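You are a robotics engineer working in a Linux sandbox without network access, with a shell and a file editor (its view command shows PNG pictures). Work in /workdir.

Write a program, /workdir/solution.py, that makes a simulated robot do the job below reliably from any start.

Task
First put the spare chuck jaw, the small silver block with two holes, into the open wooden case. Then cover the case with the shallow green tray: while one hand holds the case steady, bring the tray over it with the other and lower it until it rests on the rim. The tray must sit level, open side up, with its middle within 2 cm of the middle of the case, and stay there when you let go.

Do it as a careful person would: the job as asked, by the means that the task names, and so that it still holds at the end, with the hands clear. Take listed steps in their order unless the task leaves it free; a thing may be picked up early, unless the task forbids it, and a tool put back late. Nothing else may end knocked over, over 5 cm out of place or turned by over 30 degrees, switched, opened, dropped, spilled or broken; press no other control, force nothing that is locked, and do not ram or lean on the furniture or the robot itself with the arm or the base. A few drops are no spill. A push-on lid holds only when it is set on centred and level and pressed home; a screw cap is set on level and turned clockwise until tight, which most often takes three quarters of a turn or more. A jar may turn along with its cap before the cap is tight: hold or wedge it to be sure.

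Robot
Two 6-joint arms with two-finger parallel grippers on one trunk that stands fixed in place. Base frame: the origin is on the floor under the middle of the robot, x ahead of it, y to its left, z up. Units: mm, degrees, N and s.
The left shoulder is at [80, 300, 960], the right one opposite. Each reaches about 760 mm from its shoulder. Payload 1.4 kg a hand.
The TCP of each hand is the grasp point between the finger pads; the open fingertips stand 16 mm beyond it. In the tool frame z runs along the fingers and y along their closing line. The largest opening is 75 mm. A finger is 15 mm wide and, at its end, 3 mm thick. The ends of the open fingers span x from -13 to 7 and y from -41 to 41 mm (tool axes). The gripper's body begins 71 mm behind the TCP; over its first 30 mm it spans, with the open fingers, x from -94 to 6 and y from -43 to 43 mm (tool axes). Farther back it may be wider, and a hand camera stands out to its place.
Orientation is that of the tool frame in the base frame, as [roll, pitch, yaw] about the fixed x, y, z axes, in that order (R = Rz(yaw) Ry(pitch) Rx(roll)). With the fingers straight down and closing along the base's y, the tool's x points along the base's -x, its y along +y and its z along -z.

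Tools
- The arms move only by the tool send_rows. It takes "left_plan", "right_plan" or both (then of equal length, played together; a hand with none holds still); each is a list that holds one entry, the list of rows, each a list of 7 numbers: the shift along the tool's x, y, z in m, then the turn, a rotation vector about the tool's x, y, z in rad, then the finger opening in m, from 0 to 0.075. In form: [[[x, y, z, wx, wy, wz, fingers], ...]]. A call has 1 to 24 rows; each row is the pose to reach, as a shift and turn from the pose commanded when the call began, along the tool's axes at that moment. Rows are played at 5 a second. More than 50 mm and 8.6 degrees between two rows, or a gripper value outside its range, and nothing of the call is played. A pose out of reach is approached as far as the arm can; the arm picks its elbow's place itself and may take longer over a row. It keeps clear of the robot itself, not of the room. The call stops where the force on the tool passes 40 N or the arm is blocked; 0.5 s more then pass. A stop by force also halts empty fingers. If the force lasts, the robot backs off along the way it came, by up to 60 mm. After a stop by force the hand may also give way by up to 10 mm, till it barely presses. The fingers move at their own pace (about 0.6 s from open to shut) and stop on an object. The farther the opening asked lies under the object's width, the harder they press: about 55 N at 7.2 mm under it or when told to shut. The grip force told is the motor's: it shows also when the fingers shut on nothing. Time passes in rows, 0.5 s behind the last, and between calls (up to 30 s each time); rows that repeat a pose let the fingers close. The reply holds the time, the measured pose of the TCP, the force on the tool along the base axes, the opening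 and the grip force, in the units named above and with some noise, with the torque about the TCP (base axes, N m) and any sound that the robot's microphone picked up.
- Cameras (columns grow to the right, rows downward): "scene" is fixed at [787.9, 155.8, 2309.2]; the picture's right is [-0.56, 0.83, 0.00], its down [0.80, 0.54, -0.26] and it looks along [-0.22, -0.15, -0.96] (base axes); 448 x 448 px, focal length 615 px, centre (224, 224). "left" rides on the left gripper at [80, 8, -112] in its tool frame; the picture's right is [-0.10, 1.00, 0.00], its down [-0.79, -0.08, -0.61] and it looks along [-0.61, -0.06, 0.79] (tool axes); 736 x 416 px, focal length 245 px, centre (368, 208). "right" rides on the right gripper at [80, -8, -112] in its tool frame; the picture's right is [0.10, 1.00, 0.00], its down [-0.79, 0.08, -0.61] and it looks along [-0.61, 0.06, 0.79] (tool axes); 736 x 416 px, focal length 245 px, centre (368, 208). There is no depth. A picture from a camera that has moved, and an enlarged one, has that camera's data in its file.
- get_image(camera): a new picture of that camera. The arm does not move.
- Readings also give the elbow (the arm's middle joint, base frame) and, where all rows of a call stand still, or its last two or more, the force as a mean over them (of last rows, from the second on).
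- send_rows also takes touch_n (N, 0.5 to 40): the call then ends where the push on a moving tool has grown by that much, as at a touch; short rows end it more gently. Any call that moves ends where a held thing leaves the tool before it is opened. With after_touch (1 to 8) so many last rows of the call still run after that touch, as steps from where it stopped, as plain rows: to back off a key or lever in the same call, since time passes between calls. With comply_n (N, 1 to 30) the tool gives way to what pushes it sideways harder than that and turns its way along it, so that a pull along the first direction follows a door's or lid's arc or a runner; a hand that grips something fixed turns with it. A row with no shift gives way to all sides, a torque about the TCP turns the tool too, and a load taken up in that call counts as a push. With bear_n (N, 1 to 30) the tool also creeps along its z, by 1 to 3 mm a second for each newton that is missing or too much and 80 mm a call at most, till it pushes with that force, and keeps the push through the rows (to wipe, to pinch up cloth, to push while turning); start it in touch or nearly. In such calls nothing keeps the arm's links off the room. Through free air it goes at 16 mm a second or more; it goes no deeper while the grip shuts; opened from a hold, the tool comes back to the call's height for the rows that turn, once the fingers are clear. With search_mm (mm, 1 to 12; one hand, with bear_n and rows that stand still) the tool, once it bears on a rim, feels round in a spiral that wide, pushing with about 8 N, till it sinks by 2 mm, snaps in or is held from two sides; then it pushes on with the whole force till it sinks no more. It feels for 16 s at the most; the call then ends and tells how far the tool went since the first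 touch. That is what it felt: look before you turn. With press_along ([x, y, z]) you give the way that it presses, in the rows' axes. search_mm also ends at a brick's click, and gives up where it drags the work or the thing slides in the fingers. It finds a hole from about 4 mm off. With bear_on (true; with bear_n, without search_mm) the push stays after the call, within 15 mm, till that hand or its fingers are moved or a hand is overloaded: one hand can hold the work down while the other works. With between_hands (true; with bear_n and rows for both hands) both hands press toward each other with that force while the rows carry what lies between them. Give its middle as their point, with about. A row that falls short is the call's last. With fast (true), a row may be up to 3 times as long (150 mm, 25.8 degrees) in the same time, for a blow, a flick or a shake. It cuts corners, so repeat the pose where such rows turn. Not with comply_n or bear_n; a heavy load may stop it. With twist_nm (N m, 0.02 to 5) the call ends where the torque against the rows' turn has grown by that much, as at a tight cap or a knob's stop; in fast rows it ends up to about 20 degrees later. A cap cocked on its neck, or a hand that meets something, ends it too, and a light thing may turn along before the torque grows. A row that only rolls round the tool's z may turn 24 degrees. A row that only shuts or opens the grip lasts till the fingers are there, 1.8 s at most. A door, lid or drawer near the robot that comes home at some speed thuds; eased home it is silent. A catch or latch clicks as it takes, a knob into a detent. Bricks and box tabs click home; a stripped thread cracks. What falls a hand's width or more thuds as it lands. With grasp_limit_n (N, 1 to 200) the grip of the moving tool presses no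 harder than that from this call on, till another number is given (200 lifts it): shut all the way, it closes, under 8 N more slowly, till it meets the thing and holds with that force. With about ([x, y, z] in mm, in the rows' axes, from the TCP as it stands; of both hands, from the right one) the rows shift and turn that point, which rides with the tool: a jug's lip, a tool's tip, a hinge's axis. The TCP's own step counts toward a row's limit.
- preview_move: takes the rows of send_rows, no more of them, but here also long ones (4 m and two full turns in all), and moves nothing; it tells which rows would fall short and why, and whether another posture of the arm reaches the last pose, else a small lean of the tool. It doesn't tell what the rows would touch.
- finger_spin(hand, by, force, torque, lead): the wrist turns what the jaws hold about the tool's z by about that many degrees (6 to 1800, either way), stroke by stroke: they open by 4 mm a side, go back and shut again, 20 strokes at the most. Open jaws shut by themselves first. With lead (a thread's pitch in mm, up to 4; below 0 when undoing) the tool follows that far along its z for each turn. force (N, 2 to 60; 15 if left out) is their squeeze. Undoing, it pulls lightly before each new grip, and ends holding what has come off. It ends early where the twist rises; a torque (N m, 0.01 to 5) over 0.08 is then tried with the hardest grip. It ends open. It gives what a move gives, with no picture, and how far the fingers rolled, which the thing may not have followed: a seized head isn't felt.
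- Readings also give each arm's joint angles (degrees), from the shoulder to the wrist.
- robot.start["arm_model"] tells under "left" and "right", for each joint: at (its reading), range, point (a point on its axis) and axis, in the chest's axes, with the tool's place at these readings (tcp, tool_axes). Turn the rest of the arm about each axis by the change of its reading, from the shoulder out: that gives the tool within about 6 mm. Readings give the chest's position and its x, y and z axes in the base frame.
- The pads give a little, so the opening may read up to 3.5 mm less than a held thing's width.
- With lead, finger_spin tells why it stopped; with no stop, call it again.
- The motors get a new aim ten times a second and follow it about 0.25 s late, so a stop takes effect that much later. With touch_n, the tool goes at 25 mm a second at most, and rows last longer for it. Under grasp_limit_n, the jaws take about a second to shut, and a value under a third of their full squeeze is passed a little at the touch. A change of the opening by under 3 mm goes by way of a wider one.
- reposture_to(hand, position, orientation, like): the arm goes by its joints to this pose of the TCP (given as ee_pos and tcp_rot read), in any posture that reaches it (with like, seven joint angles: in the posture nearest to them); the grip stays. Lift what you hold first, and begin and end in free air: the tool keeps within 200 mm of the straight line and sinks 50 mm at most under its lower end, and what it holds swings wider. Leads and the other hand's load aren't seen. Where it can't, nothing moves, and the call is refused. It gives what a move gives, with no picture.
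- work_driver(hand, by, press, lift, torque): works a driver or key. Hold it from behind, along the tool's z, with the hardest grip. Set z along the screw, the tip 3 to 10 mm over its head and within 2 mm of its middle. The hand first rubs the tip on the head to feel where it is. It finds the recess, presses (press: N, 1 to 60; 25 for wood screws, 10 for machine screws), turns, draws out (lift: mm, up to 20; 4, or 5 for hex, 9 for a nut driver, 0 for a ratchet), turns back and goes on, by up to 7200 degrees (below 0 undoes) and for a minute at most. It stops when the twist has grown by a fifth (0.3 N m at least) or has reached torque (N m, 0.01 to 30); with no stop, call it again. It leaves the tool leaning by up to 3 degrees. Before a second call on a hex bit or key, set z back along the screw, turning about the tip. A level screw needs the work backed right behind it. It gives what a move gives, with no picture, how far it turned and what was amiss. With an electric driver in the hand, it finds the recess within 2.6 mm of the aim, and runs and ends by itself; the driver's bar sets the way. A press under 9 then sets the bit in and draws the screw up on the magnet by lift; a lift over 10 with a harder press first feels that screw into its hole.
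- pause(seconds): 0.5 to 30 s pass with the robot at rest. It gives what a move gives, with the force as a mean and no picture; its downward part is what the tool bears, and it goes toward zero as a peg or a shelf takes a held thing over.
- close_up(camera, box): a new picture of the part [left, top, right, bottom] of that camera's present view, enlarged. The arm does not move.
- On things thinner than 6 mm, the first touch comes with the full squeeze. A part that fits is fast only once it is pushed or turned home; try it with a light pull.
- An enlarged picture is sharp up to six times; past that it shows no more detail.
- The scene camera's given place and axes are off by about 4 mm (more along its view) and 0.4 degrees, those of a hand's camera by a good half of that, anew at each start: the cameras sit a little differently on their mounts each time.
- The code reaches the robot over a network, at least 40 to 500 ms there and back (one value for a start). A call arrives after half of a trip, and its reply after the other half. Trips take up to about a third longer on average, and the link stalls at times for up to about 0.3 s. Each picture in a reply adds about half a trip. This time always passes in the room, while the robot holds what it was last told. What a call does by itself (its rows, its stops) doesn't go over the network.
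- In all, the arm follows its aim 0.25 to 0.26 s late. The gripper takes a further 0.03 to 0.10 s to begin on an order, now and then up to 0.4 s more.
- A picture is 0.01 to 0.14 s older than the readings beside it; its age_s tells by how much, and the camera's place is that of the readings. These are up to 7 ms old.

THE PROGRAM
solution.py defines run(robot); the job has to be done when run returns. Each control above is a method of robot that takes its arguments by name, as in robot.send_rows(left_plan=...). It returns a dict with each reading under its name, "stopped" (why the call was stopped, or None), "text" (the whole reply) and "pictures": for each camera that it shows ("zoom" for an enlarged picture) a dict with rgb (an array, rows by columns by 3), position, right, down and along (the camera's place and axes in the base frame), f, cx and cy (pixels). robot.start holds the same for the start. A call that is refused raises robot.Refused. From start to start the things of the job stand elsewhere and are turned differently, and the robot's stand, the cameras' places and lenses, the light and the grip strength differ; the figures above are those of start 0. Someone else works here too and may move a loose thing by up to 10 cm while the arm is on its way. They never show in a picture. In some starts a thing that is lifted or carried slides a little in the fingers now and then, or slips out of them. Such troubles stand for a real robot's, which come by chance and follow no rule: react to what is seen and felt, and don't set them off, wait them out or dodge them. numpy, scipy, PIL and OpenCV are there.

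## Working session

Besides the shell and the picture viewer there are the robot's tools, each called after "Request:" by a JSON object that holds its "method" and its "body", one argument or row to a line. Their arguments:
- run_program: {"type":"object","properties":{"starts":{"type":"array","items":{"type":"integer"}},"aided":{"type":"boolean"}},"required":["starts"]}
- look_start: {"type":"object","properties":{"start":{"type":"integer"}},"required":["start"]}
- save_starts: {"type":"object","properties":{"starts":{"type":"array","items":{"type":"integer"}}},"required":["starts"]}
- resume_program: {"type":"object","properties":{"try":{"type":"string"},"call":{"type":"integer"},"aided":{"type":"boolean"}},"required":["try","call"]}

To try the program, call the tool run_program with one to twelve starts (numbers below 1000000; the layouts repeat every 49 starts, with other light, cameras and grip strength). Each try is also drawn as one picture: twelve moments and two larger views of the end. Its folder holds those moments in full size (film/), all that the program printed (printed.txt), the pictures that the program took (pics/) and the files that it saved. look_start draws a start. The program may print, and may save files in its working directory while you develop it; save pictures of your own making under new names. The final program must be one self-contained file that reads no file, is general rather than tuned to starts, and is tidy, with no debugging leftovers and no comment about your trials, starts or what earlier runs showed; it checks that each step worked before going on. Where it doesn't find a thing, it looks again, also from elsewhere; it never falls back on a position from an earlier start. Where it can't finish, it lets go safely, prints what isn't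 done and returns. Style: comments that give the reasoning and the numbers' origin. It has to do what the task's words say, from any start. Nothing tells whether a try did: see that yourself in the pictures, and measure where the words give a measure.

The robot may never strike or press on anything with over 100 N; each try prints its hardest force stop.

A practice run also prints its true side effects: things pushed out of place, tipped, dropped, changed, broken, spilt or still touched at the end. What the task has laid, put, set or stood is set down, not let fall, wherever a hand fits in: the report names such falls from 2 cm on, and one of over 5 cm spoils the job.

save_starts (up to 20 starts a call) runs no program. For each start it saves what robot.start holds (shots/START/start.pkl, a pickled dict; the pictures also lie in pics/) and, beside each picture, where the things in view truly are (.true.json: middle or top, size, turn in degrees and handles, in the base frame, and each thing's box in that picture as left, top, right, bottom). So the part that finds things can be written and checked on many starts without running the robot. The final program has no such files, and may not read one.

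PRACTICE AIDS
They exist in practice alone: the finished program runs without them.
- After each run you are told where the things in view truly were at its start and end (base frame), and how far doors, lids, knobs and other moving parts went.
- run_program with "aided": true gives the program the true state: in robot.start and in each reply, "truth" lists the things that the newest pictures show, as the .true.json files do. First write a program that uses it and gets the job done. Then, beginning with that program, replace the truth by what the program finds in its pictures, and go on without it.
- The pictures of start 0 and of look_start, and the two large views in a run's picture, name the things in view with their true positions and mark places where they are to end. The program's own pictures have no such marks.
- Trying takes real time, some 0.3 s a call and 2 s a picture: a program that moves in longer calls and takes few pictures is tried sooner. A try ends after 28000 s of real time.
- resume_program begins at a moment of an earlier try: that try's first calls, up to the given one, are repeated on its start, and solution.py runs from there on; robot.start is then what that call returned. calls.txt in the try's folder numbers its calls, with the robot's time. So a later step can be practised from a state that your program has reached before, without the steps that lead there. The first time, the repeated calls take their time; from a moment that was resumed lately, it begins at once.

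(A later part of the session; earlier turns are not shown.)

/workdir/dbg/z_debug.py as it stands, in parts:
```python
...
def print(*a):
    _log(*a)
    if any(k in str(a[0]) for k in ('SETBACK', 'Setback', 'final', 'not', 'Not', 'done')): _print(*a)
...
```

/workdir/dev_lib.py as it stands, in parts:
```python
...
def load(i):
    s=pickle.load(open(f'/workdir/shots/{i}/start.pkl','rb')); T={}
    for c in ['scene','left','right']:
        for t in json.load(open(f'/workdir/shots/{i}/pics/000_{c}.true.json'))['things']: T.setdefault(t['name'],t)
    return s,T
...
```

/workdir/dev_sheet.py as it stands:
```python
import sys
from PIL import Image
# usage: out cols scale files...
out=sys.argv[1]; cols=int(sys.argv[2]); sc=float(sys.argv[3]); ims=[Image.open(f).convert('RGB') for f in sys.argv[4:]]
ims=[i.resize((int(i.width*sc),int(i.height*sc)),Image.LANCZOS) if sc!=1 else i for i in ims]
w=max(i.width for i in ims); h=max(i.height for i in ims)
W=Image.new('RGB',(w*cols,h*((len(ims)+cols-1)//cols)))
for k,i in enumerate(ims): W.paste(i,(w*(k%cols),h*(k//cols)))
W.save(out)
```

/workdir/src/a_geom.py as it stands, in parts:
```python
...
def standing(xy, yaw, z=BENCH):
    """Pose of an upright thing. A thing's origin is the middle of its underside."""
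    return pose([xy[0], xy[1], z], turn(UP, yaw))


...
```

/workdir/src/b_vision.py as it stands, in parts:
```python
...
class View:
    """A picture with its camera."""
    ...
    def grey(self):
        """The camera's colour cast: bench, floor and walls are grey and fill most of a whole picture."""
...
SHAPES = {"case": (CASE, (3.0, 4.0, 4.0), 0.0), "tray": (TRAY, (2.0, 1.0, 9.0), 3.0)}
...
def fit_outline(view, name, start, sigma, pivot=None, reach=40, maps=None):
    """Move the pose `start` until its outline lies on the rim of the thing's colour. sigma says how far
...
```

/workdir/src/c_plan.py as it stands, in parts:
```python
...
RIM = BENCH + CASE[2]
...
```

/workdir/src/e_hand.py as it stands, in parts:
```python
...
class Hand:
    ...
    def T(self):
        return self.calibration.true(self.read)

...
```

Request:
{"method": "run_program", "body": {
  "starts": [2,3,4,5,6,8]
}}

```text
start 2: the program ran to its end; ended at 132 s after 82 calls; force stops 1, the hardest at 40 N; side effects: none; picture: runs/010_start2/film.png
truly, at the start (base frame, mm): soft chuck jaw middle [564.0, -333.0, 820.0], turned -174.0 degrees; small wooden case middle [538.0, -54.0, 849.0], turned -96.0 degrees; finished parts tray middle [548.0, 311.0, 822.0], turned -90.0 degrees; gauge slide middle [688.0, 105.0, 845.0], slid to 0.0 (shut 0.0, open 56.0); parts scale tare button middle [664.0, 555.0, 819.0], slid to -0.0 (shut 0.0, open 2.0)
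truly, at the end (base frame, mm): soft chuck jaw middle [520.0, -67.0, 830.0], turned 174.0 degrees; small wooden case middle [538.0, -54.0, 849.0], turned -96.0 degrees; finished parts tray middle [543.0, -49.0, 920.0], turned 145.0 degrees; deburrer switch middle [648.0, -190.0, 842.0], turned to -40.0 degrees (shut -40.0, open 40.0)
truly, parts that move: gauge slide slides from 0 (shut) to 56 (open) mm: 0 at the start, 0 to 0 on the way, 0 at the end; parts scale tare button slides from 0 (shut) to 2 (open) mm: -0 at the start, -0 to -0 on the way, -0 at the end; deburrer switch turns from -40 (shut) to 40 (open) degrees: -40 at the start, -40 to -40 on the way, -40 at the end; deburring cone turns from 0 (shut) to 360 (open) degrees: 0 at the start, 0 to 0 on the way, 0 at the end
SETBACK the jaw is not where it was
final 0.7236842105263158 660.0 [ 5.   4.7 98.7]

start 3: the program ran to its end; ended at 135 s after 72 calls; force stops 0; side effects: none; picture: runs/010_start3/film.png
truly, at the start (base frame, mm): soft chuck jaw middle [529.0, -252.0, 820.0], turned 121.0 degrees; small wooden case middle [379.0, -137.0, 849.0], turned 179.0 degrees; finished parts tray middle [392.0, 252.0, 822.0], turned -90.0 degrees; deburrer switch middle [548.0, -190.0, 842.0], turned to -40.0 degrees (shut -40.0, open 40.0); deburring cone middle [640.0, -190.0, 918.0], turned to 0.0 degrees (shut 0.0, open 360.0); gauge slide middle [588.0, 105.0, 845.0], slid to 0.0 (shut 0.0, open 56.0); parts scale tare button middle [564.0, 555.0, 819.0], slid to -0.0 (shut 0.0, open 2.0); chip brush middle [745.0, 380.0, 808.0], turned -92.0 degrees; parts scale middle [650.0, 610.0, 809.0], turned -90.0 degrees; sponge middle [730.0, -33.0, 816.0]
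truly, at the end (base frame, mm): small wooden case middle [378.0, -137.0, 849.0], turned 179.0 degrees; finished parts tray middle [375.0, -123.0, 920.0], turned -128.0 degrees; door key middle [296.0, -709.0, 1073.0], slid to -0.0 (shut 0.0, open 3.0); chuck key middle [319.0, -709.0, 1073.0], slid to -0.0 (shut 0.0, open 3.0); coolant key middle [273.0, -709.0, 1073.0], slid to -0.0 (shut 0.0, open 3.0); lamp key middle [251.0, -709.0, 1073.0], slid to -0.0 (shut 0.0, open 3.0); drives on key middle [358.0, -711.0, 1065.0], slid to -0.0 (shut 0.0, open 3.0); chip conveyor key middle [228.0, -709.0, 1073.0], slid to -0.0 (shut 0.0, open 3.0); home key middle [205.0, -709.0, 1073.0], slid to -0.0 (shut 0.0, open 3.0); panel key on its tie wire middle [210.0, -718.0, 1119.0], turned to 0.0 degrees (shut 0.0, open 6.0); deburrer switch middle [548.0, -190.0, 842.0], turned to -40.0 degrees (shut -40.0, open 40.0); gauge slide middle [588.0, 105.0, 845.0], slid to 0.0 (shut 0.0, open 56.0); counter zero key middle [204.0, -727.0, 1166.0], slid to -0.0 (shut 0.0, open 3.0); way oil key middle [374.0, -730.0, 1176.0], slid to -0.0 (shut 0.0, open 3.0); spindle jog key middle [172.0, -727.0, 1166.0], slid to -0.0 (shut 0.0, open 3.0); reset key middle [140.0, -727.0, 1166.0], slid to -0.0 (shut 0.0, open 3.0)
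truly, parts that move: deburrer switch turns from -40 (shut) to 40 (open) degrees: -40 at the start, -40 to -40 on the way, -40 at the end; deburring cone turns from 0 (shut) to 360 (open) degrees: 0 at the start, 0 to 0 on the way, 0 at the end; gauge slide slides from 0 (shut) to 56 (open) mm: 0 at the start, 0 to 0 on the way, 0 at the end; parts scale tare button slides from 0 (shut) to 2 (open) mm: -0 at the start, -0 to -0 on the way, -0 at the end; door key slides from 0 (shut) to 3 (open) mm: -0 at the start, -0 to -0 on the way, -0 at the end; coolant key slides from 0 (shut) to 3 (open) mm: -0 at the start, -0 to -0 on the way, -0 at the end; chip conveyor key slides from 0 (shut) to 3 (open) mm: -0 at the start, -0 to -0 on the way, -0 at the end; feed dial turns from -60 (shut) to 60 (open) degrees: 60 at the start, 60 to 60 on the way, 60 at the end
final 0.5391705069124424 468.0 [-4.1 11.1 98.1]

start 4: the program ran to its end; ended at 127 s after 75 calls; force stops 0; side effects: none; picture: runs/010_start4/film.png
truly, at the start (base frame, mm): soft chuck jaw middle [411.0, -80.0, 820.0], turned 55.0 degrees; small wooden case middle [482.0, 130.0, 849.0], turned 172.0 degrees; finished parts tray middle [543.0, 495.0, 822.0], turned -90.0 degrees; deburrer switch middle [648.0, -190.0, 842.0], turned to -40.0 degrees (shut -40.0, open 40.0); gauge slide middle [688.0, 105.0, 845.0], slid to 0.0 (shut 0.0, open 56.0); deburring cone middle [740.0, -190.0, 918.0], turned to 0.0 degrees (shut 0.0, open 360.0); parts scale tare button middle [664.0, 555.0, 819.0], slid to -0.0 (shut 0.0, open 2.0)
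truly, at the end (base frame, mm): soft chuck jaw middle [458.0, 112.0, 830.0], turned 81.0 degrees; small wooden case middle [481.0, 130.0, 849.0], turned 171.0 degrees; finished parts tray middle [481.0, 129.0, 920.0], turned 115.0 degrees; deburrer switch middle [648.0, -190.0, 842.0], turned to -40.0 degrees (shut -40.0, open 40.0)
truly, parts that move: deburrer switch turns from -40 (shut) to 40 (open) degrees: -40 at the start, -40 to -40 on the way, -40 at the end; gauge slide slides from 0 (shut) to 56 (open) mm: 0 at the start, 0 to 0 on the way, 0 at the end; deburring cone turns from 0 (shut) to 360 (open) degrees: 0 at the start, 0 to 0 on the way, 0 at the end; parts scale tare button slides from 0 (shut) to 2 (open) mm: -0 at the start, -0 to -0 on the way, -0 at the end; chip conveyor key slides from 0 (shut) to 3 (open) mm: -0 at the start, -0 to -0 on the way, -0 at the end; lamp key slides from 0 (shut) to 3 (open) mm: -0 at the start, -0 to -0 on the way, -0 at the end; coolant key slides from 0 (shut) to 3 (open) mm: -0 at the start, -0 to -0 on the way, -0 at the end; mode switch turns from -40 (shut) to 40 (open) degrees: 40 at the start, 40 to 40 on the way, 40 at the end
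final 1.0 912.0 [-0.8 -0.3 98.3]

start 5: the program ran to its end; ended at 118 s after 72 calls; force stops 2, the hardest at 40 N; side effects: none; picture: runs/010_start5/film.png
truly, at the start (base frame, mm): soft chuck jaw middle [531.0, -288.0, 820.0], turned -41.0 degrees; small wooden case middle [424.0, -108.0, 849.0], turned -176.0 degrees; finished parts tray middle [464.0, 244.0, 822.0], turned -90.0 degrees; gauge slide middle [638.0, 55.0, 845.0], slid to 0.0 (shut 0.0, open 56.0); chip brush middle [795.0, 330.0, 808.0], turned -92.0 degrees; parts scale middle [700.0, 560.0, 809.0], turned -90.0 degrees
truly, at the end (base frame, mm): soft chuck jaw middle [435.0, -116.0, 830.0], turned 5.0 degrees; small wooden case middle [480.0, -121.0, 849.0], turned -175.0 degrees; finished parts tray middle [484.0, -119.0, 920.0], turned -30.0 degrees; lamp key middle [301.0, -759.0, 1073.0], slid to -0.0 (shut 0.0, open 3.0); coolant key middle [323.0, -759.0, 1073.0], slid to -0.0 (shut 0.0, open 3.0); door key middle [346.0, -759.0, 1073.0], slid to -0.0 (shut 0.0, open 3.0); chuck key middle [369.0, -759.0, 1073.0], slid to -0.0 (shut 0.0, open 3.0); drives on key middle [408.0, -761.0, 1065.0], slid to -0.0 (shut 0.0, open 3.0); deburrer switch middle [598.0, -240.0, 842.0], turned to -40.0 degrees (shut -40.0, open 40.0); gauge slide middle [638.0, 55.0, 845.0], slid to 0.0 (shut 0.0, open 56.0); way oil key middle [424.0, -780.0, 1176.0], slid to -0.0 (shut 0.0, open 3.0); deburring cone middle [690.0, -240.0, 918.0], turned to 0.0 degrees (shut 0.0, open 360.0)
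truly, parts that move: gauge slide slides from 0 (shut) to 56 (open) mm: 0 at the start, 0 to 0 on the way, 0 at the end; parts scale tare button slides from 0 (shut) to 2 (open) mm: -0 at the start, -0 to -0 on the way, -0 at the end; deburrer switch turns from -40 (shut) to 40 (open) degrees: -40 at the start, -40 to -40 on the way, -40 at the end; deburring cone turns from 0 (shut) to 360 (open) degrees: 0 at the start, 0 to 0 on the way, 0 at the end; home key slides from 0 (shut) to 3 (open) mm: -0 at the start, -0 to -0 on the way, -0 at the end; chip conveyor key slides from 0 (shut) to 3 (open) mm: -0 at the start, -0 to -0 on the way, -0 at the end; lamp key slides from 0 (shut) to 3 (open) mm: -0 at the start, -0 to -0 on the way, -0 at the end; coolant key slides from 0 (shut) to 3 (open) mm: -0 at the start, -0 to -0 on the way, -0 at the end
final 0.6267281105990783 544.0 [ 4.2  3.8 98.5]

start 6: the program ran to its end; ended at 143 s after 83 calls; force stops 0; side effects: none; picture: runs/010_start6/film.png
truly, at the start (base frame, mm): soft chuck jaw middle [497.0, -58.0, 820.0], turned 170.0 degrees; small wooden case middle [440.0, 113.0, 849.0], turned -180.0 degrees; finished parts tray middle [358.0, 517.0, 822.0], turned -90.0 degrees; deburrer switch middle [548.0, -190.0, 842.0], turned to -40.0 degrees (shut -40.0, open 40.0); deburring cone middle [640.0, -190.0, 918.0], turned to 0.0 degrees (shut 0.0, open 360.0); gauge slide middle [588.0, 105.0, 845.0], slid to 0.0 (shut 0.0, open 56.0); parts scale tare button middle [564.0, 555.0, 819.0], slid to -0.0 (shut 0.0, open 2.0); chip brush middle [745.0, 380.0, 808.0], turned -92.0 degrees; sponge middle [730.0, 153.0, 816.0]; parts scale middle [650.0, 610.0, 809.0], turned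 -90.0 degrees
truly, at the end (base frame, mm): soft chuck jaw middle [437.0, 114.0, 830.0], turned 177.0 degrees; small wooden case middle [440.0, 113.0, 849.0], turned -180.0 degrees; finished parts tray middle [448.0, 112.0, 920.0], turned 120.0 degrees; deburrer switch middle [548.0, -190.0, 842.0], turned to -40.0 degrees (shut -40.0, open 40.0); deburring cone middle [640.0, -190.0, 918.0], turned to 0.0 degrees (shut 0.0, open 360.0); parts scale tare button middle [564.0, 555.0, 819.0], slid to -0.0 (shut 0.0, open 2.0)
truly, parts that move: deburrer switch turns from -40 (shut) to 40 (open) degrees: -40 at the start, -40 to -40 on the way, -40 at the end; deburring cone turns from 0 (shut) to 360 (open) degrees: 0 at the start, 0 to 0 on the way, 0 at the end; gauge slide slides from 0 (shut) to 56 (open) mm: 0 at the start, 0 to 0 on the way, 0 at the end; parts scale tare button slides from 0 (shut) to 2 (open) mm: -0 at the start, -0 to -0 on the way, -0 at the end; drives on key slides from 0 (shut) to 3 (open) mm: -0 at the start, -0 to -0 on the way, -0 at the end; home key slides from 0 (shut) to 3 (open) mm: -0 at the start, -0 to -0 on the way, -0 at the end; feed dial turns from -60 (shut) to 60 (open) degrees: 60 at the start, 60 to 60 on the way, 60 at the end; panel key on its tie wire turns from 0 (shut) to 6 (open) degrees: 0 at the start, 0 to 0 on the way, 0 at the end
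final 0.7044534412955465 696.0 [ 6.8  1.3 98.4]

start 8: the program ran to its end; ended at 138 s after 77 calls; force stops 0; side effects: none; picture: runs/010_start8/film.png
truly, at the start (base frame, mm): soft chuck jaw middle [515.0, -276.0, 820.0], turned 27.0 degrees; small wooden case middle [454.0, 22.0, 849.0], turned 72.0 degrees; finished parts tray middle [371.0, 401.0, 822.0], turned -90.0 degrees; gauge slide middle [638.0, 105.0, 845.0], slid to 0.0 (shut 0.0, open 56.0); parts scale tare button middle [614.0, 555.0, 819.0], slid to -0.0 (shut 0.0, open 2.0); deburrer switch middle [598.0, -190.0, 842.0], turned to -40.0 degrees (shut -40.0, open 40.0); chip brush middle [795.0, 380.0, 808.0], turned -92.0 degrees; parts scale middle [700.0, 610.0, 809.0], turned -90.0 degrees; sponge middle [780.0, 79.0, 816.0]
truly, at the end (base frame, mm): soft chuck jaw middle [448.0, 8.0, 830.0], turned 72.0 degrees; small wooden case middle [454.0, 23.0, 849.0], turned 72.0 degrees; finished parts tray middle [455.0, 20.0, 920.0], turned 131.0 degrees; deburrer switch middle [598.0, -190.0, 842.0], turned to -40.0 degrees (shut -40.0, open 40.0); deburring cone middle [690.0, -190.0, 918.0], turned to 0.0 degrees (shut 0.0, open 360.0); gauge slide middle [638.0, 105.0, 845.0], slid to 0.0 (shut 0.0, open 56.0); parts scale tare button middle [614.0, 555.0, 819.0], slid to -0.0 (shut 0.0, open 2.0)
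truly, parts that move: gauge slide slides from 0 (shut) to 56 (open) mm: 0 at the start, 0 to 0 on the way, 0 at the end; parts scale tare button slides from 0 (shut) to 2 (open) mm: -0 at the start, -0 to -0 on the way, -0 at the end; deburrer switch turns from -40 (shut) to 40 (open) degrees: -40 at the start, -40 to -40 on the way, -40 at the end; deburring cone turns from 0 (shut) to 360 (open) degrees: 0 at the start, 0 to 0 on the way, 0 at the end
SETBACK the jaw is not where it was
final 0.8981481481481481 776.0 [ 0.1 -1.3 98.9]
```

```bash
cd /workdir && ls runs/010_start5; grep -v "^  t[0-9]" runs/010_start5/log.txt | cut -c1-170; grep -n "40 N\|blocked\|passed" runs/010_start{2,5}/log.txt | cut -c1-260
```

```text
calls.txt
film
film.png
log.txt
pics
printed.txt
solution.py
  travel left lack -10 cpu 0.1
  travel right lack -10 cpu 0.1
  survey {'case': (array([ 422., -105.,  800.]), 4), 'tray': (array([461., 248., 800.]), 90), 'jaw': (array([ 530., -284.,  800.]), 140)} [0.91]
jaw plan 0.7425286939709657 right None
  travel right lack -59 cpu 0.1
  sight right case True share 1.00 seen 548 d 3.6 a 3.4 cal [-1.1 -1.6 -3.5 -2.4  0.2  2. ]
  travel right lack -5 cpu 0.1
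  sight right case False share 0.00 seen 0 d 0.0 a 0.0 cal [-4.   0.5 -4.3 -1.4  1.1  2.2]
hand sees jaw [(0.82, array([ 528.4, -288. ]), 140)] [ 529.7 -284.4] 140.0
  travel right lack -3 cpu 0.2
  sight right case True share 0.74 seen 272 d 13.0 a 2.1 cal [-2.8  9.2 -3.2 -0.8  0.7  1.5]
jaw rests 10.39457493719732
  travel right lack -11 cpu 0.1
  survey {'case': (array([ 477., -117.,  800.]), 5), 'tray': (array([461., 248., 800.]), 90)} [0.91]
cover plan 1.2383400593270515 150.0
  travel left lack -58 cpu 0.1
  sight left case True share 1.00 seen 740 d 16.5 a 3.6 cal [ 0.7 14.3 -8.8  1.9  2.3  1.5]
  travel left lack -47 cpu 0.1
  sight left tray True share 1.00 seen 604 d 7.9 a 0.2 cal [-3.9  5.3 -2.7 -0.2  2.6  1.4]
  travel right lack -5 cpu 0.1
  sight right case True share 0.95 seen 784 d 4.5 a 1.8 cal [-1.2  2.1 -6.1 -2.9  1.1  0.9]
  travel left lack -5 cpu 0.1
  sight left tray True share 1.00 seen 448 d 3.7 a 0.5 cal [-2.3  7.2 -1.3 -0.2  3.2  1.4]
in hand 1.0 276.0 [-3.5  0.1 -1.1 -0.6  0.6  0.1] 1.2625296924339604
  travel left lack 1 cpu 4.9
in hand 1.0 260.0 [ 1.   1.4  0.   0.6 -0.3 -0.1] 2.68287026493653
above 0.9378531073446328 664.0 [-3.2 -3.3  4.8  0.1 -0.6 -0.1]
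tray rests -2.286964091034445
on rim 0.6787878787878788 448.0 [ 4.2  0.2 98.6]
  travel left lack -12 cpu 0.1
  travel right lack -8 cpu 0.1
final 0.6267281105990783 544.0 [ 4.2  3.8 98.5]
runs/010_start2/log.txt:49:  t63.5 r n1  at [527.9 -59.7 827.7] err [-0.7 -0.5  8.9  0.4 -0.2 -0.1] F [-1.4  0.2  0.6] w 46.7 stopped in row 1 (right hand): the force on the tool passed its limit at 40 N (the readings are from after the 
runs/010_start5/log.txt:36:  t47.4 r n1  at [ 413.4 -107.7  825.4] err [14.7  3.2 20.5  1.  -3.5 -0.4] F [-0.1 -0.3  1.4] w 46.8 stopped in row 1 (right hand): the force on the tool passed its limit at 40 N (the readings are from after the 
runs/010_start5/log.txt:80:  t108.4 l n1  at [524.3 -39.3 922.1] err [-0.6  0.4  4.1 -0.3 -0.2 -0.2] F [ 5.  -4.3  2.2] w 17.7 stopped in row 1 (left hand): the force on the tool passed its limit at 40 N (the readings are from after the  
```

```bash
cd /workdir && for s in 2 3 4 6 8; do echo == $s; grep -v "^  t[0-9]\|travel.*lack -" runs/010_start$s/log.txt | cut -c1-150; done
```

```text
== 2
  survey {'case': (array([543., -47., 800.]), 84), 'tray': (array([554., 318., 800.]), 90), 'jaw': (array([ 568., -325.,  800.]), 5)} [0.91]
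jaw plan 0.9795699763535741 right None
  sight right case True share 0.89 seen 576 d 18.6 a 5.6 cal [ 0.1 14.5 12.   2.6 -3.9  1.6]
  sight right case True share 0.74 seen 352 d 6.1 a 1.5 cal [ 6.5  8.   9.4  0.5 -5.1  1.8]
hand sees jaw [] [ 568.3 -325.1] 5.0
SETBACK the jaw is not where it was
  survey {'case': (array([543., -47., 800.]), 84), 'tray': (array([553., 318., 800.]), 90), 'jaw': (array([ 548., -374.,  800.]), 5)} [0.9]
jaw plan 0.9795699763535741 right None
  sight right case True share 0.81 seen 392 d 10.4 a 0.8 cal [ 4.2  2.8  8.8  0.2 -5.6  1.8]
hand sees jaw [(0.64, array([ 550.5, -372.1]), 5)] [ 548. -374.] 5.0
  sight right case True share 0.97 seen 380 d 6.6 a 1.1 cal [-3.7 15.7  5.9  2.9 -3.7  1. ]
jaw rests -0.32987572837094703
  survey {'case': (array([543., -47., 800.]), 84), 'tray': (array([554., 318., 800.]), 90)} [0.9]
cover plan 1.019656460726853 -35.00000000000003
  sight left case True share 0.94 seen 656 d 9.2 a 2.9 cal [ 3.6  6.3  5.7  0.7 -2.3 -1.5]
  sight left tray True share 0.87 seen 664 d 4.9 a 0.9 cal [ 1.9  1.3  5.6  0.3 -0.  -1.1]
  sight right case True share 0.92 seen 652 d 3.2 a 0.8 cal [-4.9 16.3 12.3  2.9 -3.9  1.3]
  sight left tray True share 0.87 seen 528 d 5.7 a 2.1 cal [ 2.4  0.6  2.5  0.1 -1.4 -0.7]
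in hand 0.974025974025974 300.0 [ 0.6  1.  -0.2  0.3  0.4  0.4] 4.366899770617059
  travel left lack 11 cpu 4.2
in hand 1.0 292.0 [-0.8  0.9 -1.2  0.5 -0.4 -0.7] 3.636102983227225
above 0.8121212121212121 536.0 [-2.8  0.3  3.6 -0.   0.2 -0.3]
tray rests 1.972018261311753
on rim 0.6948051948051948 428.0 [ 5.1  4.  98.1]
final 0.7236842105263158 660.0 [ 5.   4.7 98.7]
== 3
  survey {'case': (array([ 379., -140.,  800.]), -1), 'tray': (array([395., 249., 800.]), 90), 'jaw': (array([ 529., -256.,  800.]), 120)} [0.89]
jaw plan 0.3681832226573659 right None
  sight right case True share 0.92 seen 528 d 7.5 a 2.6 cal [ 1.3 -4.2 -5.9 -1.1  1.4  1.8]
  travel right lack 1 cpu 0.9
  sight right case True share 0.98 seen 164 d 1.3 a 0.9 cal [-2.  -4.  -5.4  0.4  0.4  2. ]
hand sees jaw [(0.82, array([ 526.1, -254. ]), 120)] [ 529.4 -256.4] 119.99999999999999
  travel right lack 12 cpu 2.2
  sight right case True share 1.00 seen 484 d 1.5 a 0.2 cal [ 2.  -2.3 -5.9 -0.2  0.8  1.9]
jaw rests -0.4934699078457889
  survey {'case': (array([ 379., -140.,  800.]), -1), 'tray': (array([395., 249., 800.]), 90)} [0.89]
cover plan 1.2589796225458632 55.0
  sight left case True share 1.00 seen 820 d 15.0 a 6.9 cal [  8.7   4.9 -10.8   4.1   4.5   0.4]
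  sight left tray True share 1.00 seen 548 d 16.0 a 2.6 cal [  5.9 -14.1  -9.5  -1.9   5.7   0.2]
  sight right case True share 0.72 seen 600 d 7.2 a 2.8 cal [ 2.6 -8.2 -3.6  0.5 -1.4 -1. ]
  sight left tray True share 1.00 seen 548 d 3.8 a 0.8 cal [  4.3 -10.1  -6.7  -0.5   6.    0. ]
in hand 1.0 308.0 [-1.6 -1.2 -1.  -0.4  0.3 -0.4] 3.995934144614193
in hand 1.0 248.0 [-0.7  0.7 -0.9 -0.   0.  -0.1] 2.2454204570977514
above 0.7794871794871795 608.0 [ 1.9  5.8  4.9 -0.4  0.1 -1. ]
tray rests -3.285555498361976
on rim 0.5625 396.0 [ -0.7 -10.3  98.1]
final 0.5391705069124424 468.0 [-4.1 11.1 98.1]
== 4
  survey {'case': (array([479., 124., 800.]), 82), 'tray': (array([540., 484., 800.]), 90), 'jaw': (array([406., -83., 800.]), 55)} [0.93]
jaw plan 0.5233071904392185 right None
  sight right case True share 0.91 seen 624 d 12.4 a 5.5 cal [-2.9  1.7 12.1 -1.1 -3.9  3.3]
  sight right case True share 0.86 seen 396 d 3.8 a 2.0 cal [ 0.5  0.2  7.7 -1.7 -5.3  4.4]
hand sees jaw [(0.44, array([416.1, -78.3]), 55)] [406.2 -83.1] 55.0
  sight right case True share 0.86 seen 296 d 1.2 a 1.8 cal [-1.7  4.5 10.5  0.9 -6.   3.3]
jaw rests 4.800611045477691
  survey {'case': (array([479., 124., 800.]), 82), 'tray': (array([540., 484., 800.]), 90)} [0.93]
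cover plan 1.2138292260909456 -64.99999999999999
  sight left case True share 0.99 seen 672 d 9.2 a 2.6 cal [-5.5 -4.9  2.   0.7 -0.2  2. ]
  sight left tray True share 0.94 seen 716 d 6.6 a 1.0 cal [ -2.4 -10.6   3.3   0.9  -2.1   1.9]
  sight right case True share 0.81 seen 552 d 9.5 a 1.5 cal [-4.5 -2.6  6.8  0.6 -6.6  4. ]
  sight left tray True share 0.87 seen 464 d 4.2 a 0.9 cal [ -2.4 -10.    2.1   1.6  -1.3   2.5]
in hand 1.0 248.0 [ 0.   1.   0.4  0.3 -0.2  0.6] 3.4490234855257533
in hand 1.0 196.0 [ 1.6  1.9 -0.2  0.  -0.5 -0.8] 6.25237462991175
above 1.0 512.0 [-1.6  1.4  0.2 -0.1 -0.2  0.2]
tray rests 1.3703392311258753
on rim 0.989247311827957 368.0 [-1.  -0.7 98.1]
final 1.0 912.0 [-0.8 -0.3 98.3]
== 6
  survey {'case': (array([451., 113., 800.]), 0), 'tray': (array([365., 517., 800.]), 90), 'jaw': (array([509., -58., 800.]), 170)} [0.9, 0.11]
jaw plan 0.6918257564115443 left None
  sight left case True share 0.96 seen 488 d 18.6 a 4.3 cal [15.6 -8.9  3.3 -2.1 -2.2  3. ]
  sight left case True share 0.81 seen 240 d 1.3 a 0.6 cal [ 13.2 -10.4   3.3  -2.3  -1.9   3.2]
hand sees jaw [(0.79, array([508.2, -56.7]), 170)] [508.6 -58.1] 170.0
  sight left case True share 0.99 seen 404 d 2.4 a 0.2 cal [14.5 -9.3  4.9 -2.1 -2.2  2.9]
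jaw rests -2.2064304412976945
  survey {'case': (array([451., 113., 800.]), 0), 'tray': (array([365., 517., 800.]), 90)} [0.9, 0.11]
cover plan 1.0398788164543613 -59.999999999999986
  sight left case True share 0.99 seen 676 d 3.8 a 0.4 cal [10.1 -7.   3.3 -0.8 -1.2  3. ]
  sight left tray True share 0.94 seen 560 d 7.2 a 0.2 cal [17.4  5.2  5.4  0.6 -3.3  2.8]
  sight right case True share 0.87 seen 580 d 14.6 a 3.0 cal [13.4  3.2 -3.9 -1.  -2.2  1.7]
  sight right case True share 0.63 seen 424 d 1.9 a 0.4 cal [13.5  4.5 -4.  -0.3 -2.6  1.4]
  sight left tray True share 0.92 seen 460 d 1.7 a 0.4 cal [15.  10.9  2.4  2.2 -2.2  3.1]
in hand 1.0 228.0 [-3.7 -0.9 -0.6 -0.3  0.2 -0.6] 3.7217632435952233
in hand 1.0 164.0 [ 0.8  1.  -6.3  1.7 -3.1 -0.1] 7.443820390247114
above 0.9440559440559441 540.0 [-8.   1.3  4.5 -1.  -0.6  0.9]
tray rests 9.069057534752325
on rim 0.6528925619834711 316.0 [ 9.8 -3.3 98.1]
final 0.7044534412955465 696.0 [ 6.8  1.3 98.4]
== 8
  survey {'case': (array([452.,  16., 800.]), 72), 'tray': (array([370., 394., 800.]), 90), 'jaw': (array([ 513., -283.,  800.]), 25)} [0.85]
jaw plan 1.052 right None
  sight right case True share 0.76 seen 484 d 13.1 a 4.4 cal [ -3.8 -12.7  -0.1  -3.1  -0.9   2.6]
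  sight right case True share 0.83 seen 408 d 1.3 a 1.0 cal [-8.2 -9.9  2.  -2.4  0.4  3.3]
hand sees jaw [] [ 512.6 -282.8] 25.0
SETBACK the jaw is not where it was
  survey {'case': (array([452.,  16., 800.]), 72), 'tray': (array([370., 394., 800.]), 90), 'jaw': (array([ 504., -213.,  800.]), 30)} [0.89]
jaw plan 1.052 right None
  sight right case True share 1.00 seen 344 d 2.0 a 0.1 cal [ -7.  -11.8   2.1  -2.5   0.2   3.4]
hand sees jaw [(0.73, array([ 504.4, -211.1]), 30)] [ 503.8 -213.4] 29.999999999999996
  sight right case True share 0.97 seen 372 d 7.2 a 0.9 cal [  0.2 -14.9  -2.7  -1.9  -0.9   3.8]
jaw rests -1.899265675543603
  survey {'case': (array([452.,  16., 800.]), 72), 'tray': (array([370., 394., 800.]), 90)} [0.89]
cover plan 1.216389515717272 -50.00000000000001
  sight left case True share 0.92 seen 624 d 7.2 a 2.9 cal [-0.6 -6.5  2.7 -0.7 -1.8 -1.9]
  sight left tray True share 0.78 seen 472 d 8.9 a 0.7 cal [-4.1 -9.5  1.3 -0.8 -0.5 -1.4]
  sight right case True share 0.95 seen 752 d 7.0 a 0.3 cal [ -4.4 -11.7  -4.   -4.6   1.2   2.4]
  sight left tray True share 0.91 seen 396 d 8.6 a 1.9 cal [ -5.6 -11.    0.9  -0.2  -1.8  -0.5]
in hand 1.0 260.0 [ 1.9  0.2 -0.5  0.4  0.4  0.1] 3.7913909283722744
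in hand 1.0 244.0 [ 1.6  1.9 -0.   0.  -0.3 -0.5] 2.786002422481946
above 1.0 512.0 [-2.4  6.2  2.3 -0.4 -0.4  0.6]
tray rests 2.135809967112124
on rim 0.9122807017543859 416.0 [ 1.3 -2.8 98.1]
final 0.8981481481481481 776.0 [ 0.1 -1.3 98.9]
```

```bash
cd /workdir && sed -n 12,40p runs/010_start5/log.txt | cut -c1-200; echo; sed -n 68,84p runs/010_start5/log.txt | cut -c1-200; echo; sed -n 42,51p runs/010_start2/log.txt | cut -c1-200; echo; tail -22 runs/010_start3/log.txt | cut -c1-160; ls runs/010_start5/pics/*.png
```

```text
  t17.9 r n9  at [ 528.1 -279.   935.8] err [ 1.4  0.6 -4.   0.6  0.4 -0.1] F [-9.  -1.2 -1.9] w 58.0  
  t19.2 r n3  at [ 525.  -277.1  879.7] err [-2.2 -1.4 -2.5 -0.1  0.4  0.2] F [-10.5  -0.5  -0.3] w 58.0  
  travel right lack -5 cpu 0.1
  sight right case False share 0.00 seen 0 d 0.0 a 0.0 cal [-4.   0.5 -4.3 -1.4  1.1  2.2]
hand sees jaw [(0.82, array([ 528.4, -288. ]), 140)] [ 529.7 -284.4] 140.0
  t20.5 r n2  at [ 522.  -280.7  874.4] err [-0.5 -1.5  2.8 -0.1 -0.3  0.3] F [7.6 1.1 1.6] w 58.0  
  t22.2 r n5 {'touch_n': 13} at [ 525.2 -284.2  861.7] err [-1.1  1.1 -3.  -0.1  0.3  0. ] F [0.  0.2 1.5] w 58.0  
  t23.8 r n5 {'touch_n': 13} at [ 524.9 -284.7  846.1] err [ 0.9 -0.4 -0.4 -0.1 -0.1 -0. ] F [-5.2  0.7  1.4] w 58.0  
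  t25.5 r n5 {'touch_n': 13} at [ 527.7 -286.6  830.6] err [ 0.1 -0.8 -0.  -0.1 -0.1  0.1] F [-0.4  0.2  1.5] w 58.0  
  t26.8 r n3 {'touch_n': 13} at [ 528.6 -288.4  825.8] err [-0.2  0.4  0.2  0.  -0.1  0.1] F [-1.5  1.   1.7] w 58.0  
  t28.3 r n1 {'grasp_limit_n': 200} at [ 529.  -288.8  825.8] err [-0.4  0.4  0.  -0.   0.1 -0.2] F [4.8 0.8 2.9] w 31.6  
  t29.6 r n3  at [ 523.8 -289.1  839.8] err [ 5.2  0.2 14.   0.1 -1.7  0.1] F [-5.  -0.2 -3.3] w 31.6  
  t32.3 r n9  at [ 473.9 -289.5  954. ] err [-0.1 -0.7  9.8 -0.1 -1.3  0. ] F [ 0.3 -0.1 -5. ] w 31.6  
  t35.3 r n12  at [ 420.6 -108.5  963.7] err [  1.4   4.  -10.    0.6   1.7   0.3] F [ 2.2  1.2 -1.3] w 31.6  
  travel right lack -3 cpu 0.2
  sight right case True share 0.74 seen 272 d 13.0 a 2.1 cal [-2.8  9.2 -3.2 -0.8  0.7  1.5]
  t36.6 r n2  at [ 421.9 -101.7  956.2] err [ 0.  -2.8 -2.4 -0.1  0.3 -0.3] F [2.7 1.4 0.3] w 31.6  
  t38.2 r n5  at [ 426.9 -102.8  911.4] err [ -4.9  -1.7 -20.6  -1.3   1.7  -0.3] F [4.3 2.1 9.3] w 31.9  
  t39.9 r n5 {'touch_n': 13} at [ 428.1 -102.   901.6] err [-2.  -1.1 -6.2 -0.9  1.2 -0.3] F [ 0.6 -0.2  8.7] w 31.9  
  t41.5 r n5 {'touch_n': 13} at [ 428.6 -104.8  862.3] err [-3.   1.5 23.5  1.1 -0.6  0.4] F [ 2.2  1.2 -1.1] w 31.6  
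  t43.2 r n5 {'touch_n': 13} at [ 428.2 -104.5  848.8] err [-4.4  0.6 -2.3  0.3  0.6  0.2] F [6.4 2.1 2.6] w 31.6  
  t44.8 r n5 {'touch_n': 13} at [ 428.  -104.8  846.9] err [ -5.    0.7 -13.9  -0.2   1.8   0.1] F [3.7 0.1 7.1] w 31.6  
  t46.4 r n5 {'touch_n': 13} at [ 428.1 -104.4  845.9] err [ -5.2   0.3 -14.8  -0.3   1.9   0.1] F [ 2.4 -0.9 12.1] w 31.6  
jaw rests 10.39457493719732
  t47.4 r n1  at [ 413.4 -107.7  825.4] err [14.7  3.2 20.5  1.  -3.5 -0.4] F [-0.1 -0.3  1.4] w 46.8 stopped in row 1 (right hand): the force on the tool passed its limit at 40 N (the readings are fr
  t49.7 r n8  at [ 420.  -103.4  948.9] err [ 2.  -1.1  4.9 -0.1 -0.8  0.1] F [ 2.3  1.4 -0.9] w 46.8  
  t53.8 r n15  at [ 238.4 -477.8 1042.7] err [-1.7  1.  -2.7  0.2  0.1  0. ] F [ 3.  -1.   2.5] w 46.8  
  travel right lack -11 cpu 0.1
  survey {'case': (array([ 477., -117.,  800.]), 5), 'tray': (array([461., 248., 800.]), 90)} [0.91]

  travel left lack 1 cpu 4.9
in hand 1.0 260.0 [ 1.   1.4  0.   0.6 -0.3 -0.1] 2.68287026493653
above 0.9378531073446328 664.0 [-3.2 -3.3  4.8  0.1 -0.6 -0.1]
  t98.4 l n3  at [520.4 -36.9 944.2] err [ 1.3 -1.8  0.2 -0.9 -0.4 -0.2] F [-1.3  2.  -3. ] w 2.8  
  t99.8 l n5 {'touch_n': 13} at [520.7 -35.2 935. ] err [ 0.2 -2.4 -6.8 -1.4 -0.7 -0.3] F [-7.5  6.1 -4.3] w 2.8 stopped in row 4 (left hand): the force on the tool changed by as much as was asked; th
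  t101.1 l n5 {'touch_n': 13} at [523.6 -37.1 931.8] err [ -2.4  -0.9 -12.7  -0.9  -0.2  -0.3] F [-4.6  3.6 -2.6] w 2.8 stopped in row 3 (left hand): the force on the tool changed by as much as was as
  t102.4 l n5 {'touch_n': 13} at [523.8 -37.9 931.2] err [ -2.5  -0.2 -15.4  -0.7  -0.1  -0.2] F [-2.7  2.1 -2. ] w 2.8 stopped in row 3 (left hand): the force on the tool changed by as much as was as
  t104.0 l n5 {'touch_n': 13} at [524.2 -38.7 928.4] err [ -2.9   0.6 -13.3   0.6   1.1  -0.3] F [ 6.8 -6.1  6.9] w 2.8  
  t105.6 l n5 {'touch_n': 13} at [524.  -38.8 927.3] err [ -2.5   0.6 -15.1   1.1   1.7  -0.3] F [ 3.  -2.7  8. ] w 2.8  
  t107.3 l n5 {'touch_n': 13} at [523.7 -38.9 926.2] err [ -2.2   0.6 -15.    1.1   1.7  -0.1] F [-1.6  1.8  9. ] w 2.8  
tray rests -2.286964091034445
on rim 0.6787878787878788 448.0 [ 4.2  0.2 98.6]
  t108.4 l n1  at [524.3 -39.3 922.1] err [-0.6  0.4  4.1 -0.3 -0.2 -0.2] F [ 5.  -4.3  2.2] w 17.7 stopped in row 1 (left hand): the force on the tool passed its limit at 40 N (the readings are from 
  t109.9 l n4  at [500.6 -23.3 960.6] err [-3.5  0.2  7.3 -0.4 -0.3 -0. ] F [ 4.7 -3.1  0.5] w 17.7  
  t110.9 r n1  at [ 421.3 -216.2  897.9] err [-0.   0.1  0.  -0.  -0.  -0.1] F [-0.4  0.3 -0.3] w 24.8  
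  t112.3 r n4  at [ 381.9 -220.9  928.7] err [-3.7 -0.8 -1.1 -0.   0.6 -0.2] F [5.1 0.7 0.3] w 24.8  
  t115.3 l n11  at [ 294.7  214.3 1045.2] err [ 0.2  0.2 -5.2  0.2  0.4  0.2] F [ 3.5 -2.9  4.7] w 17.7  

  t54.2 r n5 {'touch_n': 13} at [528.5 -58.6 874. ] err [-0.  -0.2  1.  -0.  -0.1 -0.2] F [ 7.7  5.2 -1.5] w 31.7  
  t56.0 r n5 {'touch_n': 13} at [527.5 -58.1 859.7] err [ 0.  -1.3 -1.7 -0.1 -0.1 -0.1] F [-8.9 -4.1 -2.7] w 31.7  
  t57.6 r n5 {'touch_n': 13} at [528.3 -58.8 847.3] err [-1.5 -1.  -3.5 -0.2  0.1 -0. ] F [-0.6  0.1  0.8] w 31.7  
  t59.2 r n5 {'touch_n': 13} at [526.7 -60.2 837. ] err [-0.6 -0.1 -5.5 -0.2  0.2  0. ] F [0.5 1.6 3.8] w 31.7  
  t60.9 r n5 {'touch_n': 13} at [526.9 -59.7 837. ] err [ -1.2  -0.9 -16.   -0.4   0.8  -0.3] F [-4.5 -2.4  6.7] w 31.7  
  t62.5 r n5 {'touch_n': 13} at [527.3 -60.1 836.6] err [ -1.6  -0.5 -15.6  -0.2   1.1  -0.2] F [-3.7 -1.4 11.8] w 31.7  
jaw rests -0.32987572837094703
  t63.5 r n1  at [527.9 -59.7 827.7] err [-0.7 -0.5  8.9  0.4 -0.2 -0.1] F [-1.4  0.2  0.6] w 46.7 stopped in row 1 (right hand): the force on the tool passed its limit at 40 N (the readings are from 
  t65.7 r n8  at [524.  -61.3 940.8] err [ 1.1  0.4 14.3  0.7 -1.3 -0.1] F [6.3 4.1 0.9] w 46.7  
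  t68.7 r n10  at [ 295.8 -213.8 1038.1] err [-0.9 -0.7  1.9 -1.3  1.7  0.4] F [ 0.5  1.5 -0.8] w 46.7  

in hand 1.0 308.0 [-1.6 -1.2 -1.  -0.4  0.3 -0.4] 3.995934144614193
  t106.8 l n7  at [296.8 248.7 963.6] err [ 1.7  0.5  1.3  0.1 -0.2  0. ] F [-0.1 -0.2 -5.4] w 2.7  
  t111.3 l n19  at [297.1 -74.3 956.4] err [-0.3 -8.4 -1.5 -1.9  1.3 -0.2] F [-5.6  6.2 -5.8] w 2.7  
  travel left lack -1 cpu 0.1
in hand 1.0 248.0 [-0.7  0.7 -0.9 -0.   0.  -0.1] 2.2454204570977514
above 0.7794871794871795 608.0 [ 1.9  5.8  4.9 -0.4  0.1 -1. ]
  t113.5 l n3  at [ 311.7 -100.1  942.3] err [-1.4  0.5 -0.5 -0.4  0.6  0.4] F [-5.9  6.9 -5.5] w 2.7  
  t115.2 l n5 {'touch_n': 13} at [ 311.7 -103.3  928.1] err [-0.6  3.4 -1.8  0.5  0.1  0.3] F [ 0.7 -1.2 -1.3] w 2.7  
  t117.0 l n5 {'touch_n': 13} at [ 311.8 -105.9  925.5] err [ -1.2   6.1 -13.3   1.9   0.4   0.3] F [ 3.2 -5.6  5.3] w 2.7  
  t118.7 l n5 {'touch_n': 13} at [ 311.1 -105.1  923.9] err [ -0.6   5.4 -14.4   2.3   0.9   0.2] F [ 0.7 -1.3  7.9] w 2.7  
  t120.4 l n5 {'touch_n': 13} at [ 311.  -105.1  922.4] err [ -0.5   5.4 -14.4   2.1   0.7   0.2] F [-1.5  1.2 10.6] w 2.7  
tray rests -3.285555498361976
on rim 0.5625 396.0 [ -0.7 -10.3  98.1]
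  t121.9 l n1  at [ 311.3 -104.3  917.7] err [-0.3 -0.8  4.7 -0.1 -0.1 -0. ] F [-2.8  2.1  7.8] w 17.6  
  t123.4 l n4  at [322.5 -78.7 943.3] err [ 1.5 -4.7 24.6 -3.5 -0.9 -0.2] F [ 1.5 -0.9 -0.2] w 17.6  
  t124.5 r n1  at [ 472.1 -209.9  895.7] err [ 0.2 -0.2 -0.   0.   0.3 -0.4] F [ 1.   0.6 -1. ] w 25.0  
  t126.1 r n4  at [ 470.2 -247.2  934.8] err [ 1.2 -3.4 -7.2 -0.2  1.  -0.3] F [-5.7  3.  -1. ] w 25.0  
  t130.3 l n17  at [ 296.   213.  1038.2] err [-1.1  1.5  1.8 -0.5 -0.9  0.6] F [ 2.8 -1.   2.7] w 17.6  
  travel left lack -9 cpu 0.1
  t135.0 r n19  at [ 297.6 -386.6 1038.7] err [-2.7  1.1  1.3 -0.3 -0.7 -1. ] F [4.6 0.1 4.6] w 25.0  
  travel right lack -0 cpu 0.1
final 0.5391705069124424 468.0 [-4.1 11.1 98.1]
runs/010_start5/pics/000_left.png
runs/010_start5/pics/000_right.png
runs/010_start5/pics/000_scene.png
runs/010_start5/pics/006_scene.png
runs/010_start5/pics/007_zoom.png
runs/010_start5/pics/010_right.png
runs/010_start5/pics/013_right.png
runs/010_start5/pics/026_right.png
runs/010_start5/pics/038_right.png
runs/010_start5/pics/041_scene.png
runs/010_start5/pics/044_left.png
runs/010_start5/pics/046_left.png
runs/010_start5/pics/049_right.png
runs/010_start5/pics/058_left.png
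runs/010_start5/pics/066_left.png
runs/010_start5/pics/070_left.png
runs/010_start5/pics/071_zoom.png
runs/010_start5/pics/081_zoom.png
runs/010_start5/pics/090_zoom.png
```

```bash
cd /workdir && cat >> dev_lib.py <<'EOF'
def pic(path):
    j=json.load(open(path.replace('.png','.json'))); j=dict(j); j['rgb']=cv2.imread(path)[...,::-1].copy(); return j
EOF
cat runs/010_start3/pics/*zoom.json | head -c 600; echo; python3 dev_sheet.py pics/s.png 3 1 $(ls runs/010_start3/pics/*zoom.png | tail -3) $(ls runs/010_start6/pics/*zoom.png | tail -3);  python3 dev_sheet.py pics/s2.png 2 0.9 runs/010_start5/pics/026_right.png $(ls runs/010_start6/pics/*left.png | tail -2) $(ls runs/010_start4/pics/*right.png | sed -n 3p)
```

```text
{"position": [98.5, 96.5, 2221.4], "right": [-0.1234, -0.9924, 0.0], "down": [-0.9697, 0.1206, -0.2126], "along": [0.211, -0.0262, -0.9771], "f": 2576.8, "cx": -297.3, "cy": 510.8, "age_s": 0.045}{"position": [98.5, 96.5, 2221.4], "right": [-0.1234, -0.9924, 0.0], "down": [-0.9697, 0.1206, -0.2126], "along": [0.211, -0.0262, -0.9771], "f": 1236.4, "cx": 38.2, "cy": 245.1, "age_s": 0.042}{"position": [98.5, 96.5, 2221.4], "right": [-0.1234, -0.9924, 0.0], "down": [-0.9697, 0.1206, -0.2126], "along": [0.211, -0.0262, -0.9771], "f": 1230.9, "cx": 34.0, "cy": 242.0, "age_s": 0.066}{"position": [98
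```

View /workdir/pics/s.png

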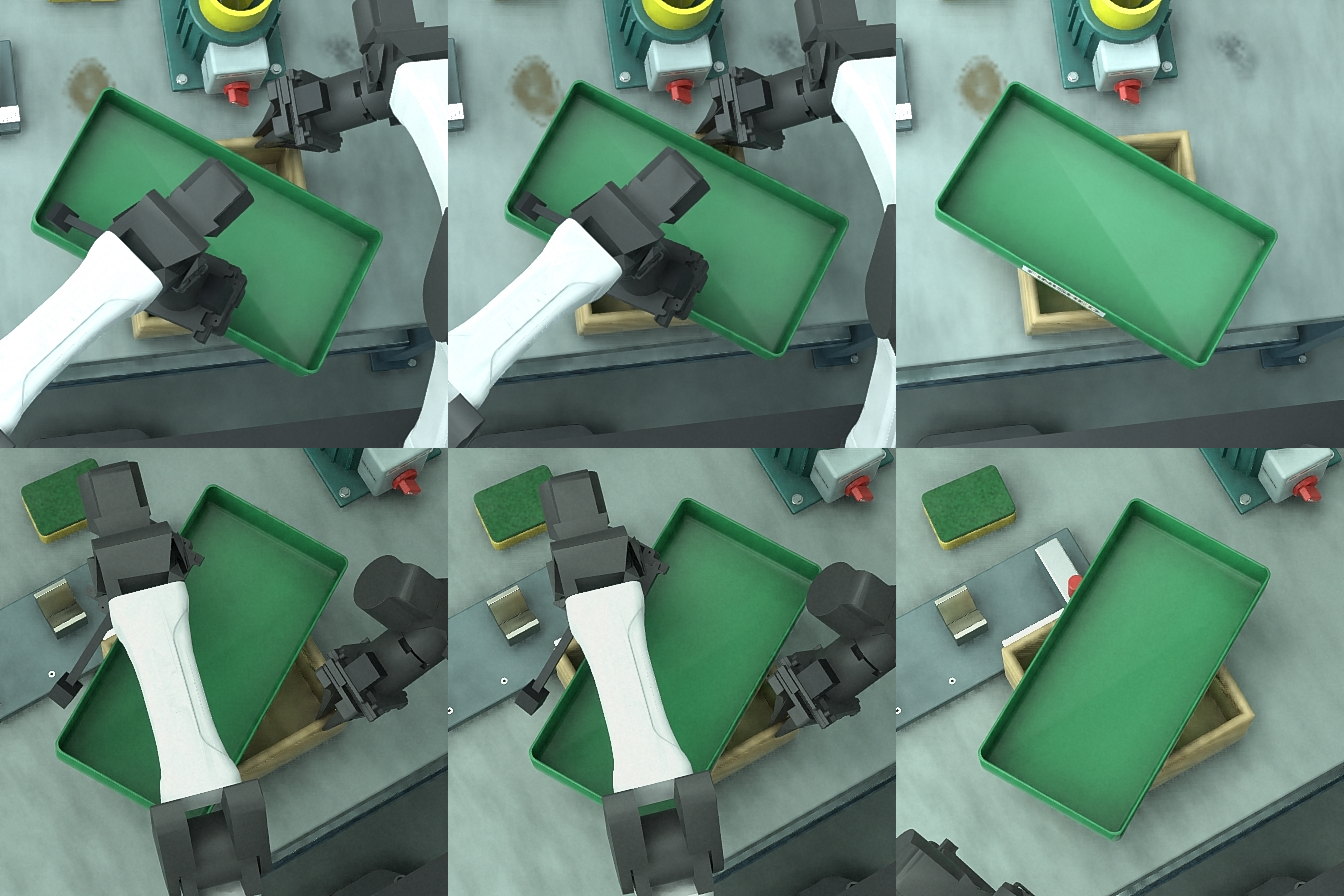

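View /workdir/pics/s2.png

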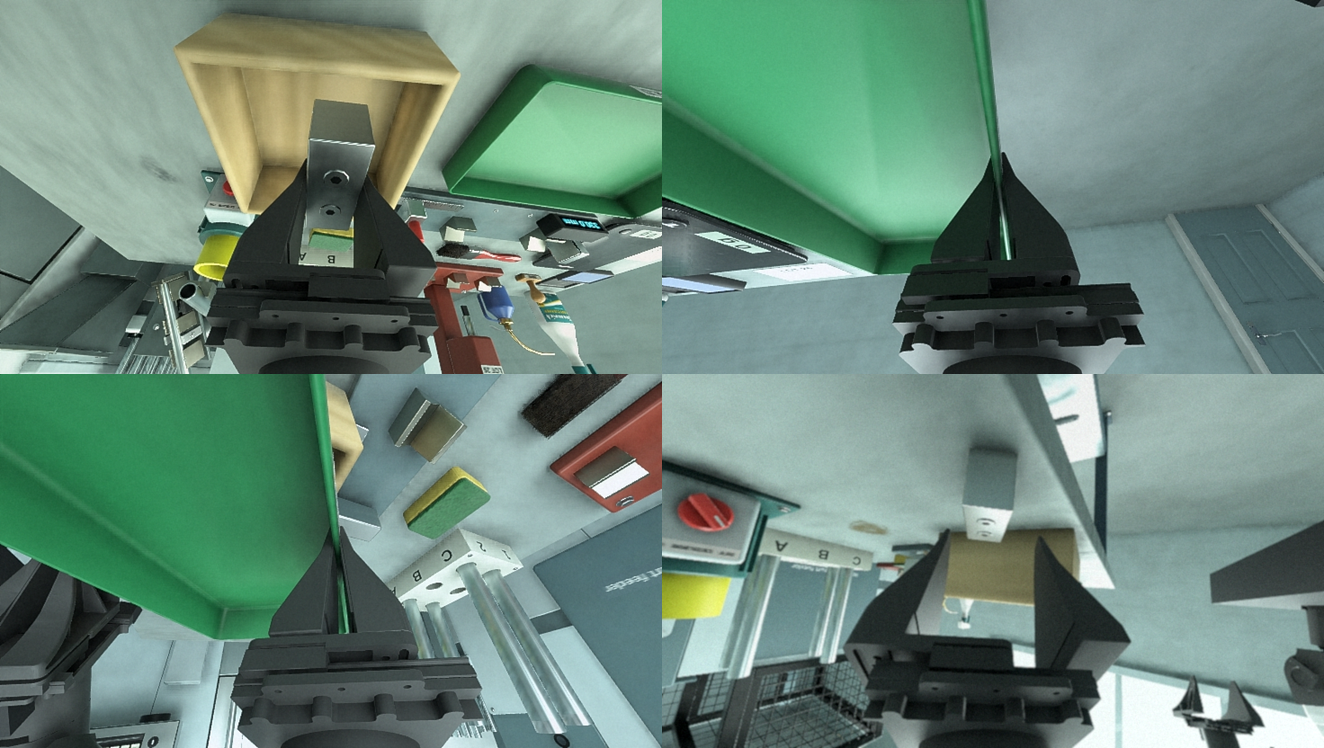

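```bash
cd /workdir && cat > dev_t12.py <<'EOF'
from dev_lib import *
tr={2:(543,-49,145),3:(375,-123,-128),4:(481,129,115),5:(484,-119,-30),6:(448,112,120),8:(455,20,131)}
for size in ([330,170,45],[332,172,45],[333,173,45],[334,174,45]):
  SHAPES['tray']=(np.array(size,float),(2,1,9),3.0+(size[0]-330)/2); o=''
  for s,(x,y,yaw) in tr.items():
    z=sorted(glob.glob(f'runs/010_start{s}/pics/*zoom.png'))[-1]
    v=View(pic(z)); v.white=View(pic(f'runs/010_start{s}/pics/000_scene.png')).grey()
    f=fit_outline(v,'tray',standing((x,y),yaw,RIM),[15,15,40,.3,.3,3],reach=28)
    o+=f' | {f.T[2,3]-RIM:5.1f} {f.share:.2f}'
  print(size,o)
EOF
python3 dev_t12.py; python3 - <<'EOF'
import cv2,glob
z=sorted(glob.glob('/workdir/runs/010_start3/pics/*zoom.png'))[-1]
im=cv2.imread(z); cv2.imwrite('/workdir/pics/s.png',cv2.resize(im[70:230,30:190],None,fx=5,fy=5,interpolation=cv2.INTER_CUBIC))
EOF
```

```text
[330, 170, 45]  |  11.5 1.00 |  15.5 1.00 |   1.3 1.00 |   9.3 0.99 |  20.6 1.00 |   9.5 1.00
[332, 172, 45]  |   3.1 1.00 |   7.5 0.99 |  -7.6 1.00 |   2.7 0.97 |  11.8 1.00 |   5.4 1.00
[333, 173, 45]  |  -1.0 1.00 |   3.6 0.98 | -12.1 1.00 |  -0.6 0.95 |   7.2 1.00 |   3.3 0.99
[334, 174, 45]  |  -5.3 1.00 |  -0.3 0.97 | -16.6 1.00 |  -3.8 0.94 |   0.6 1.00 |  -1.2 1.00
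```

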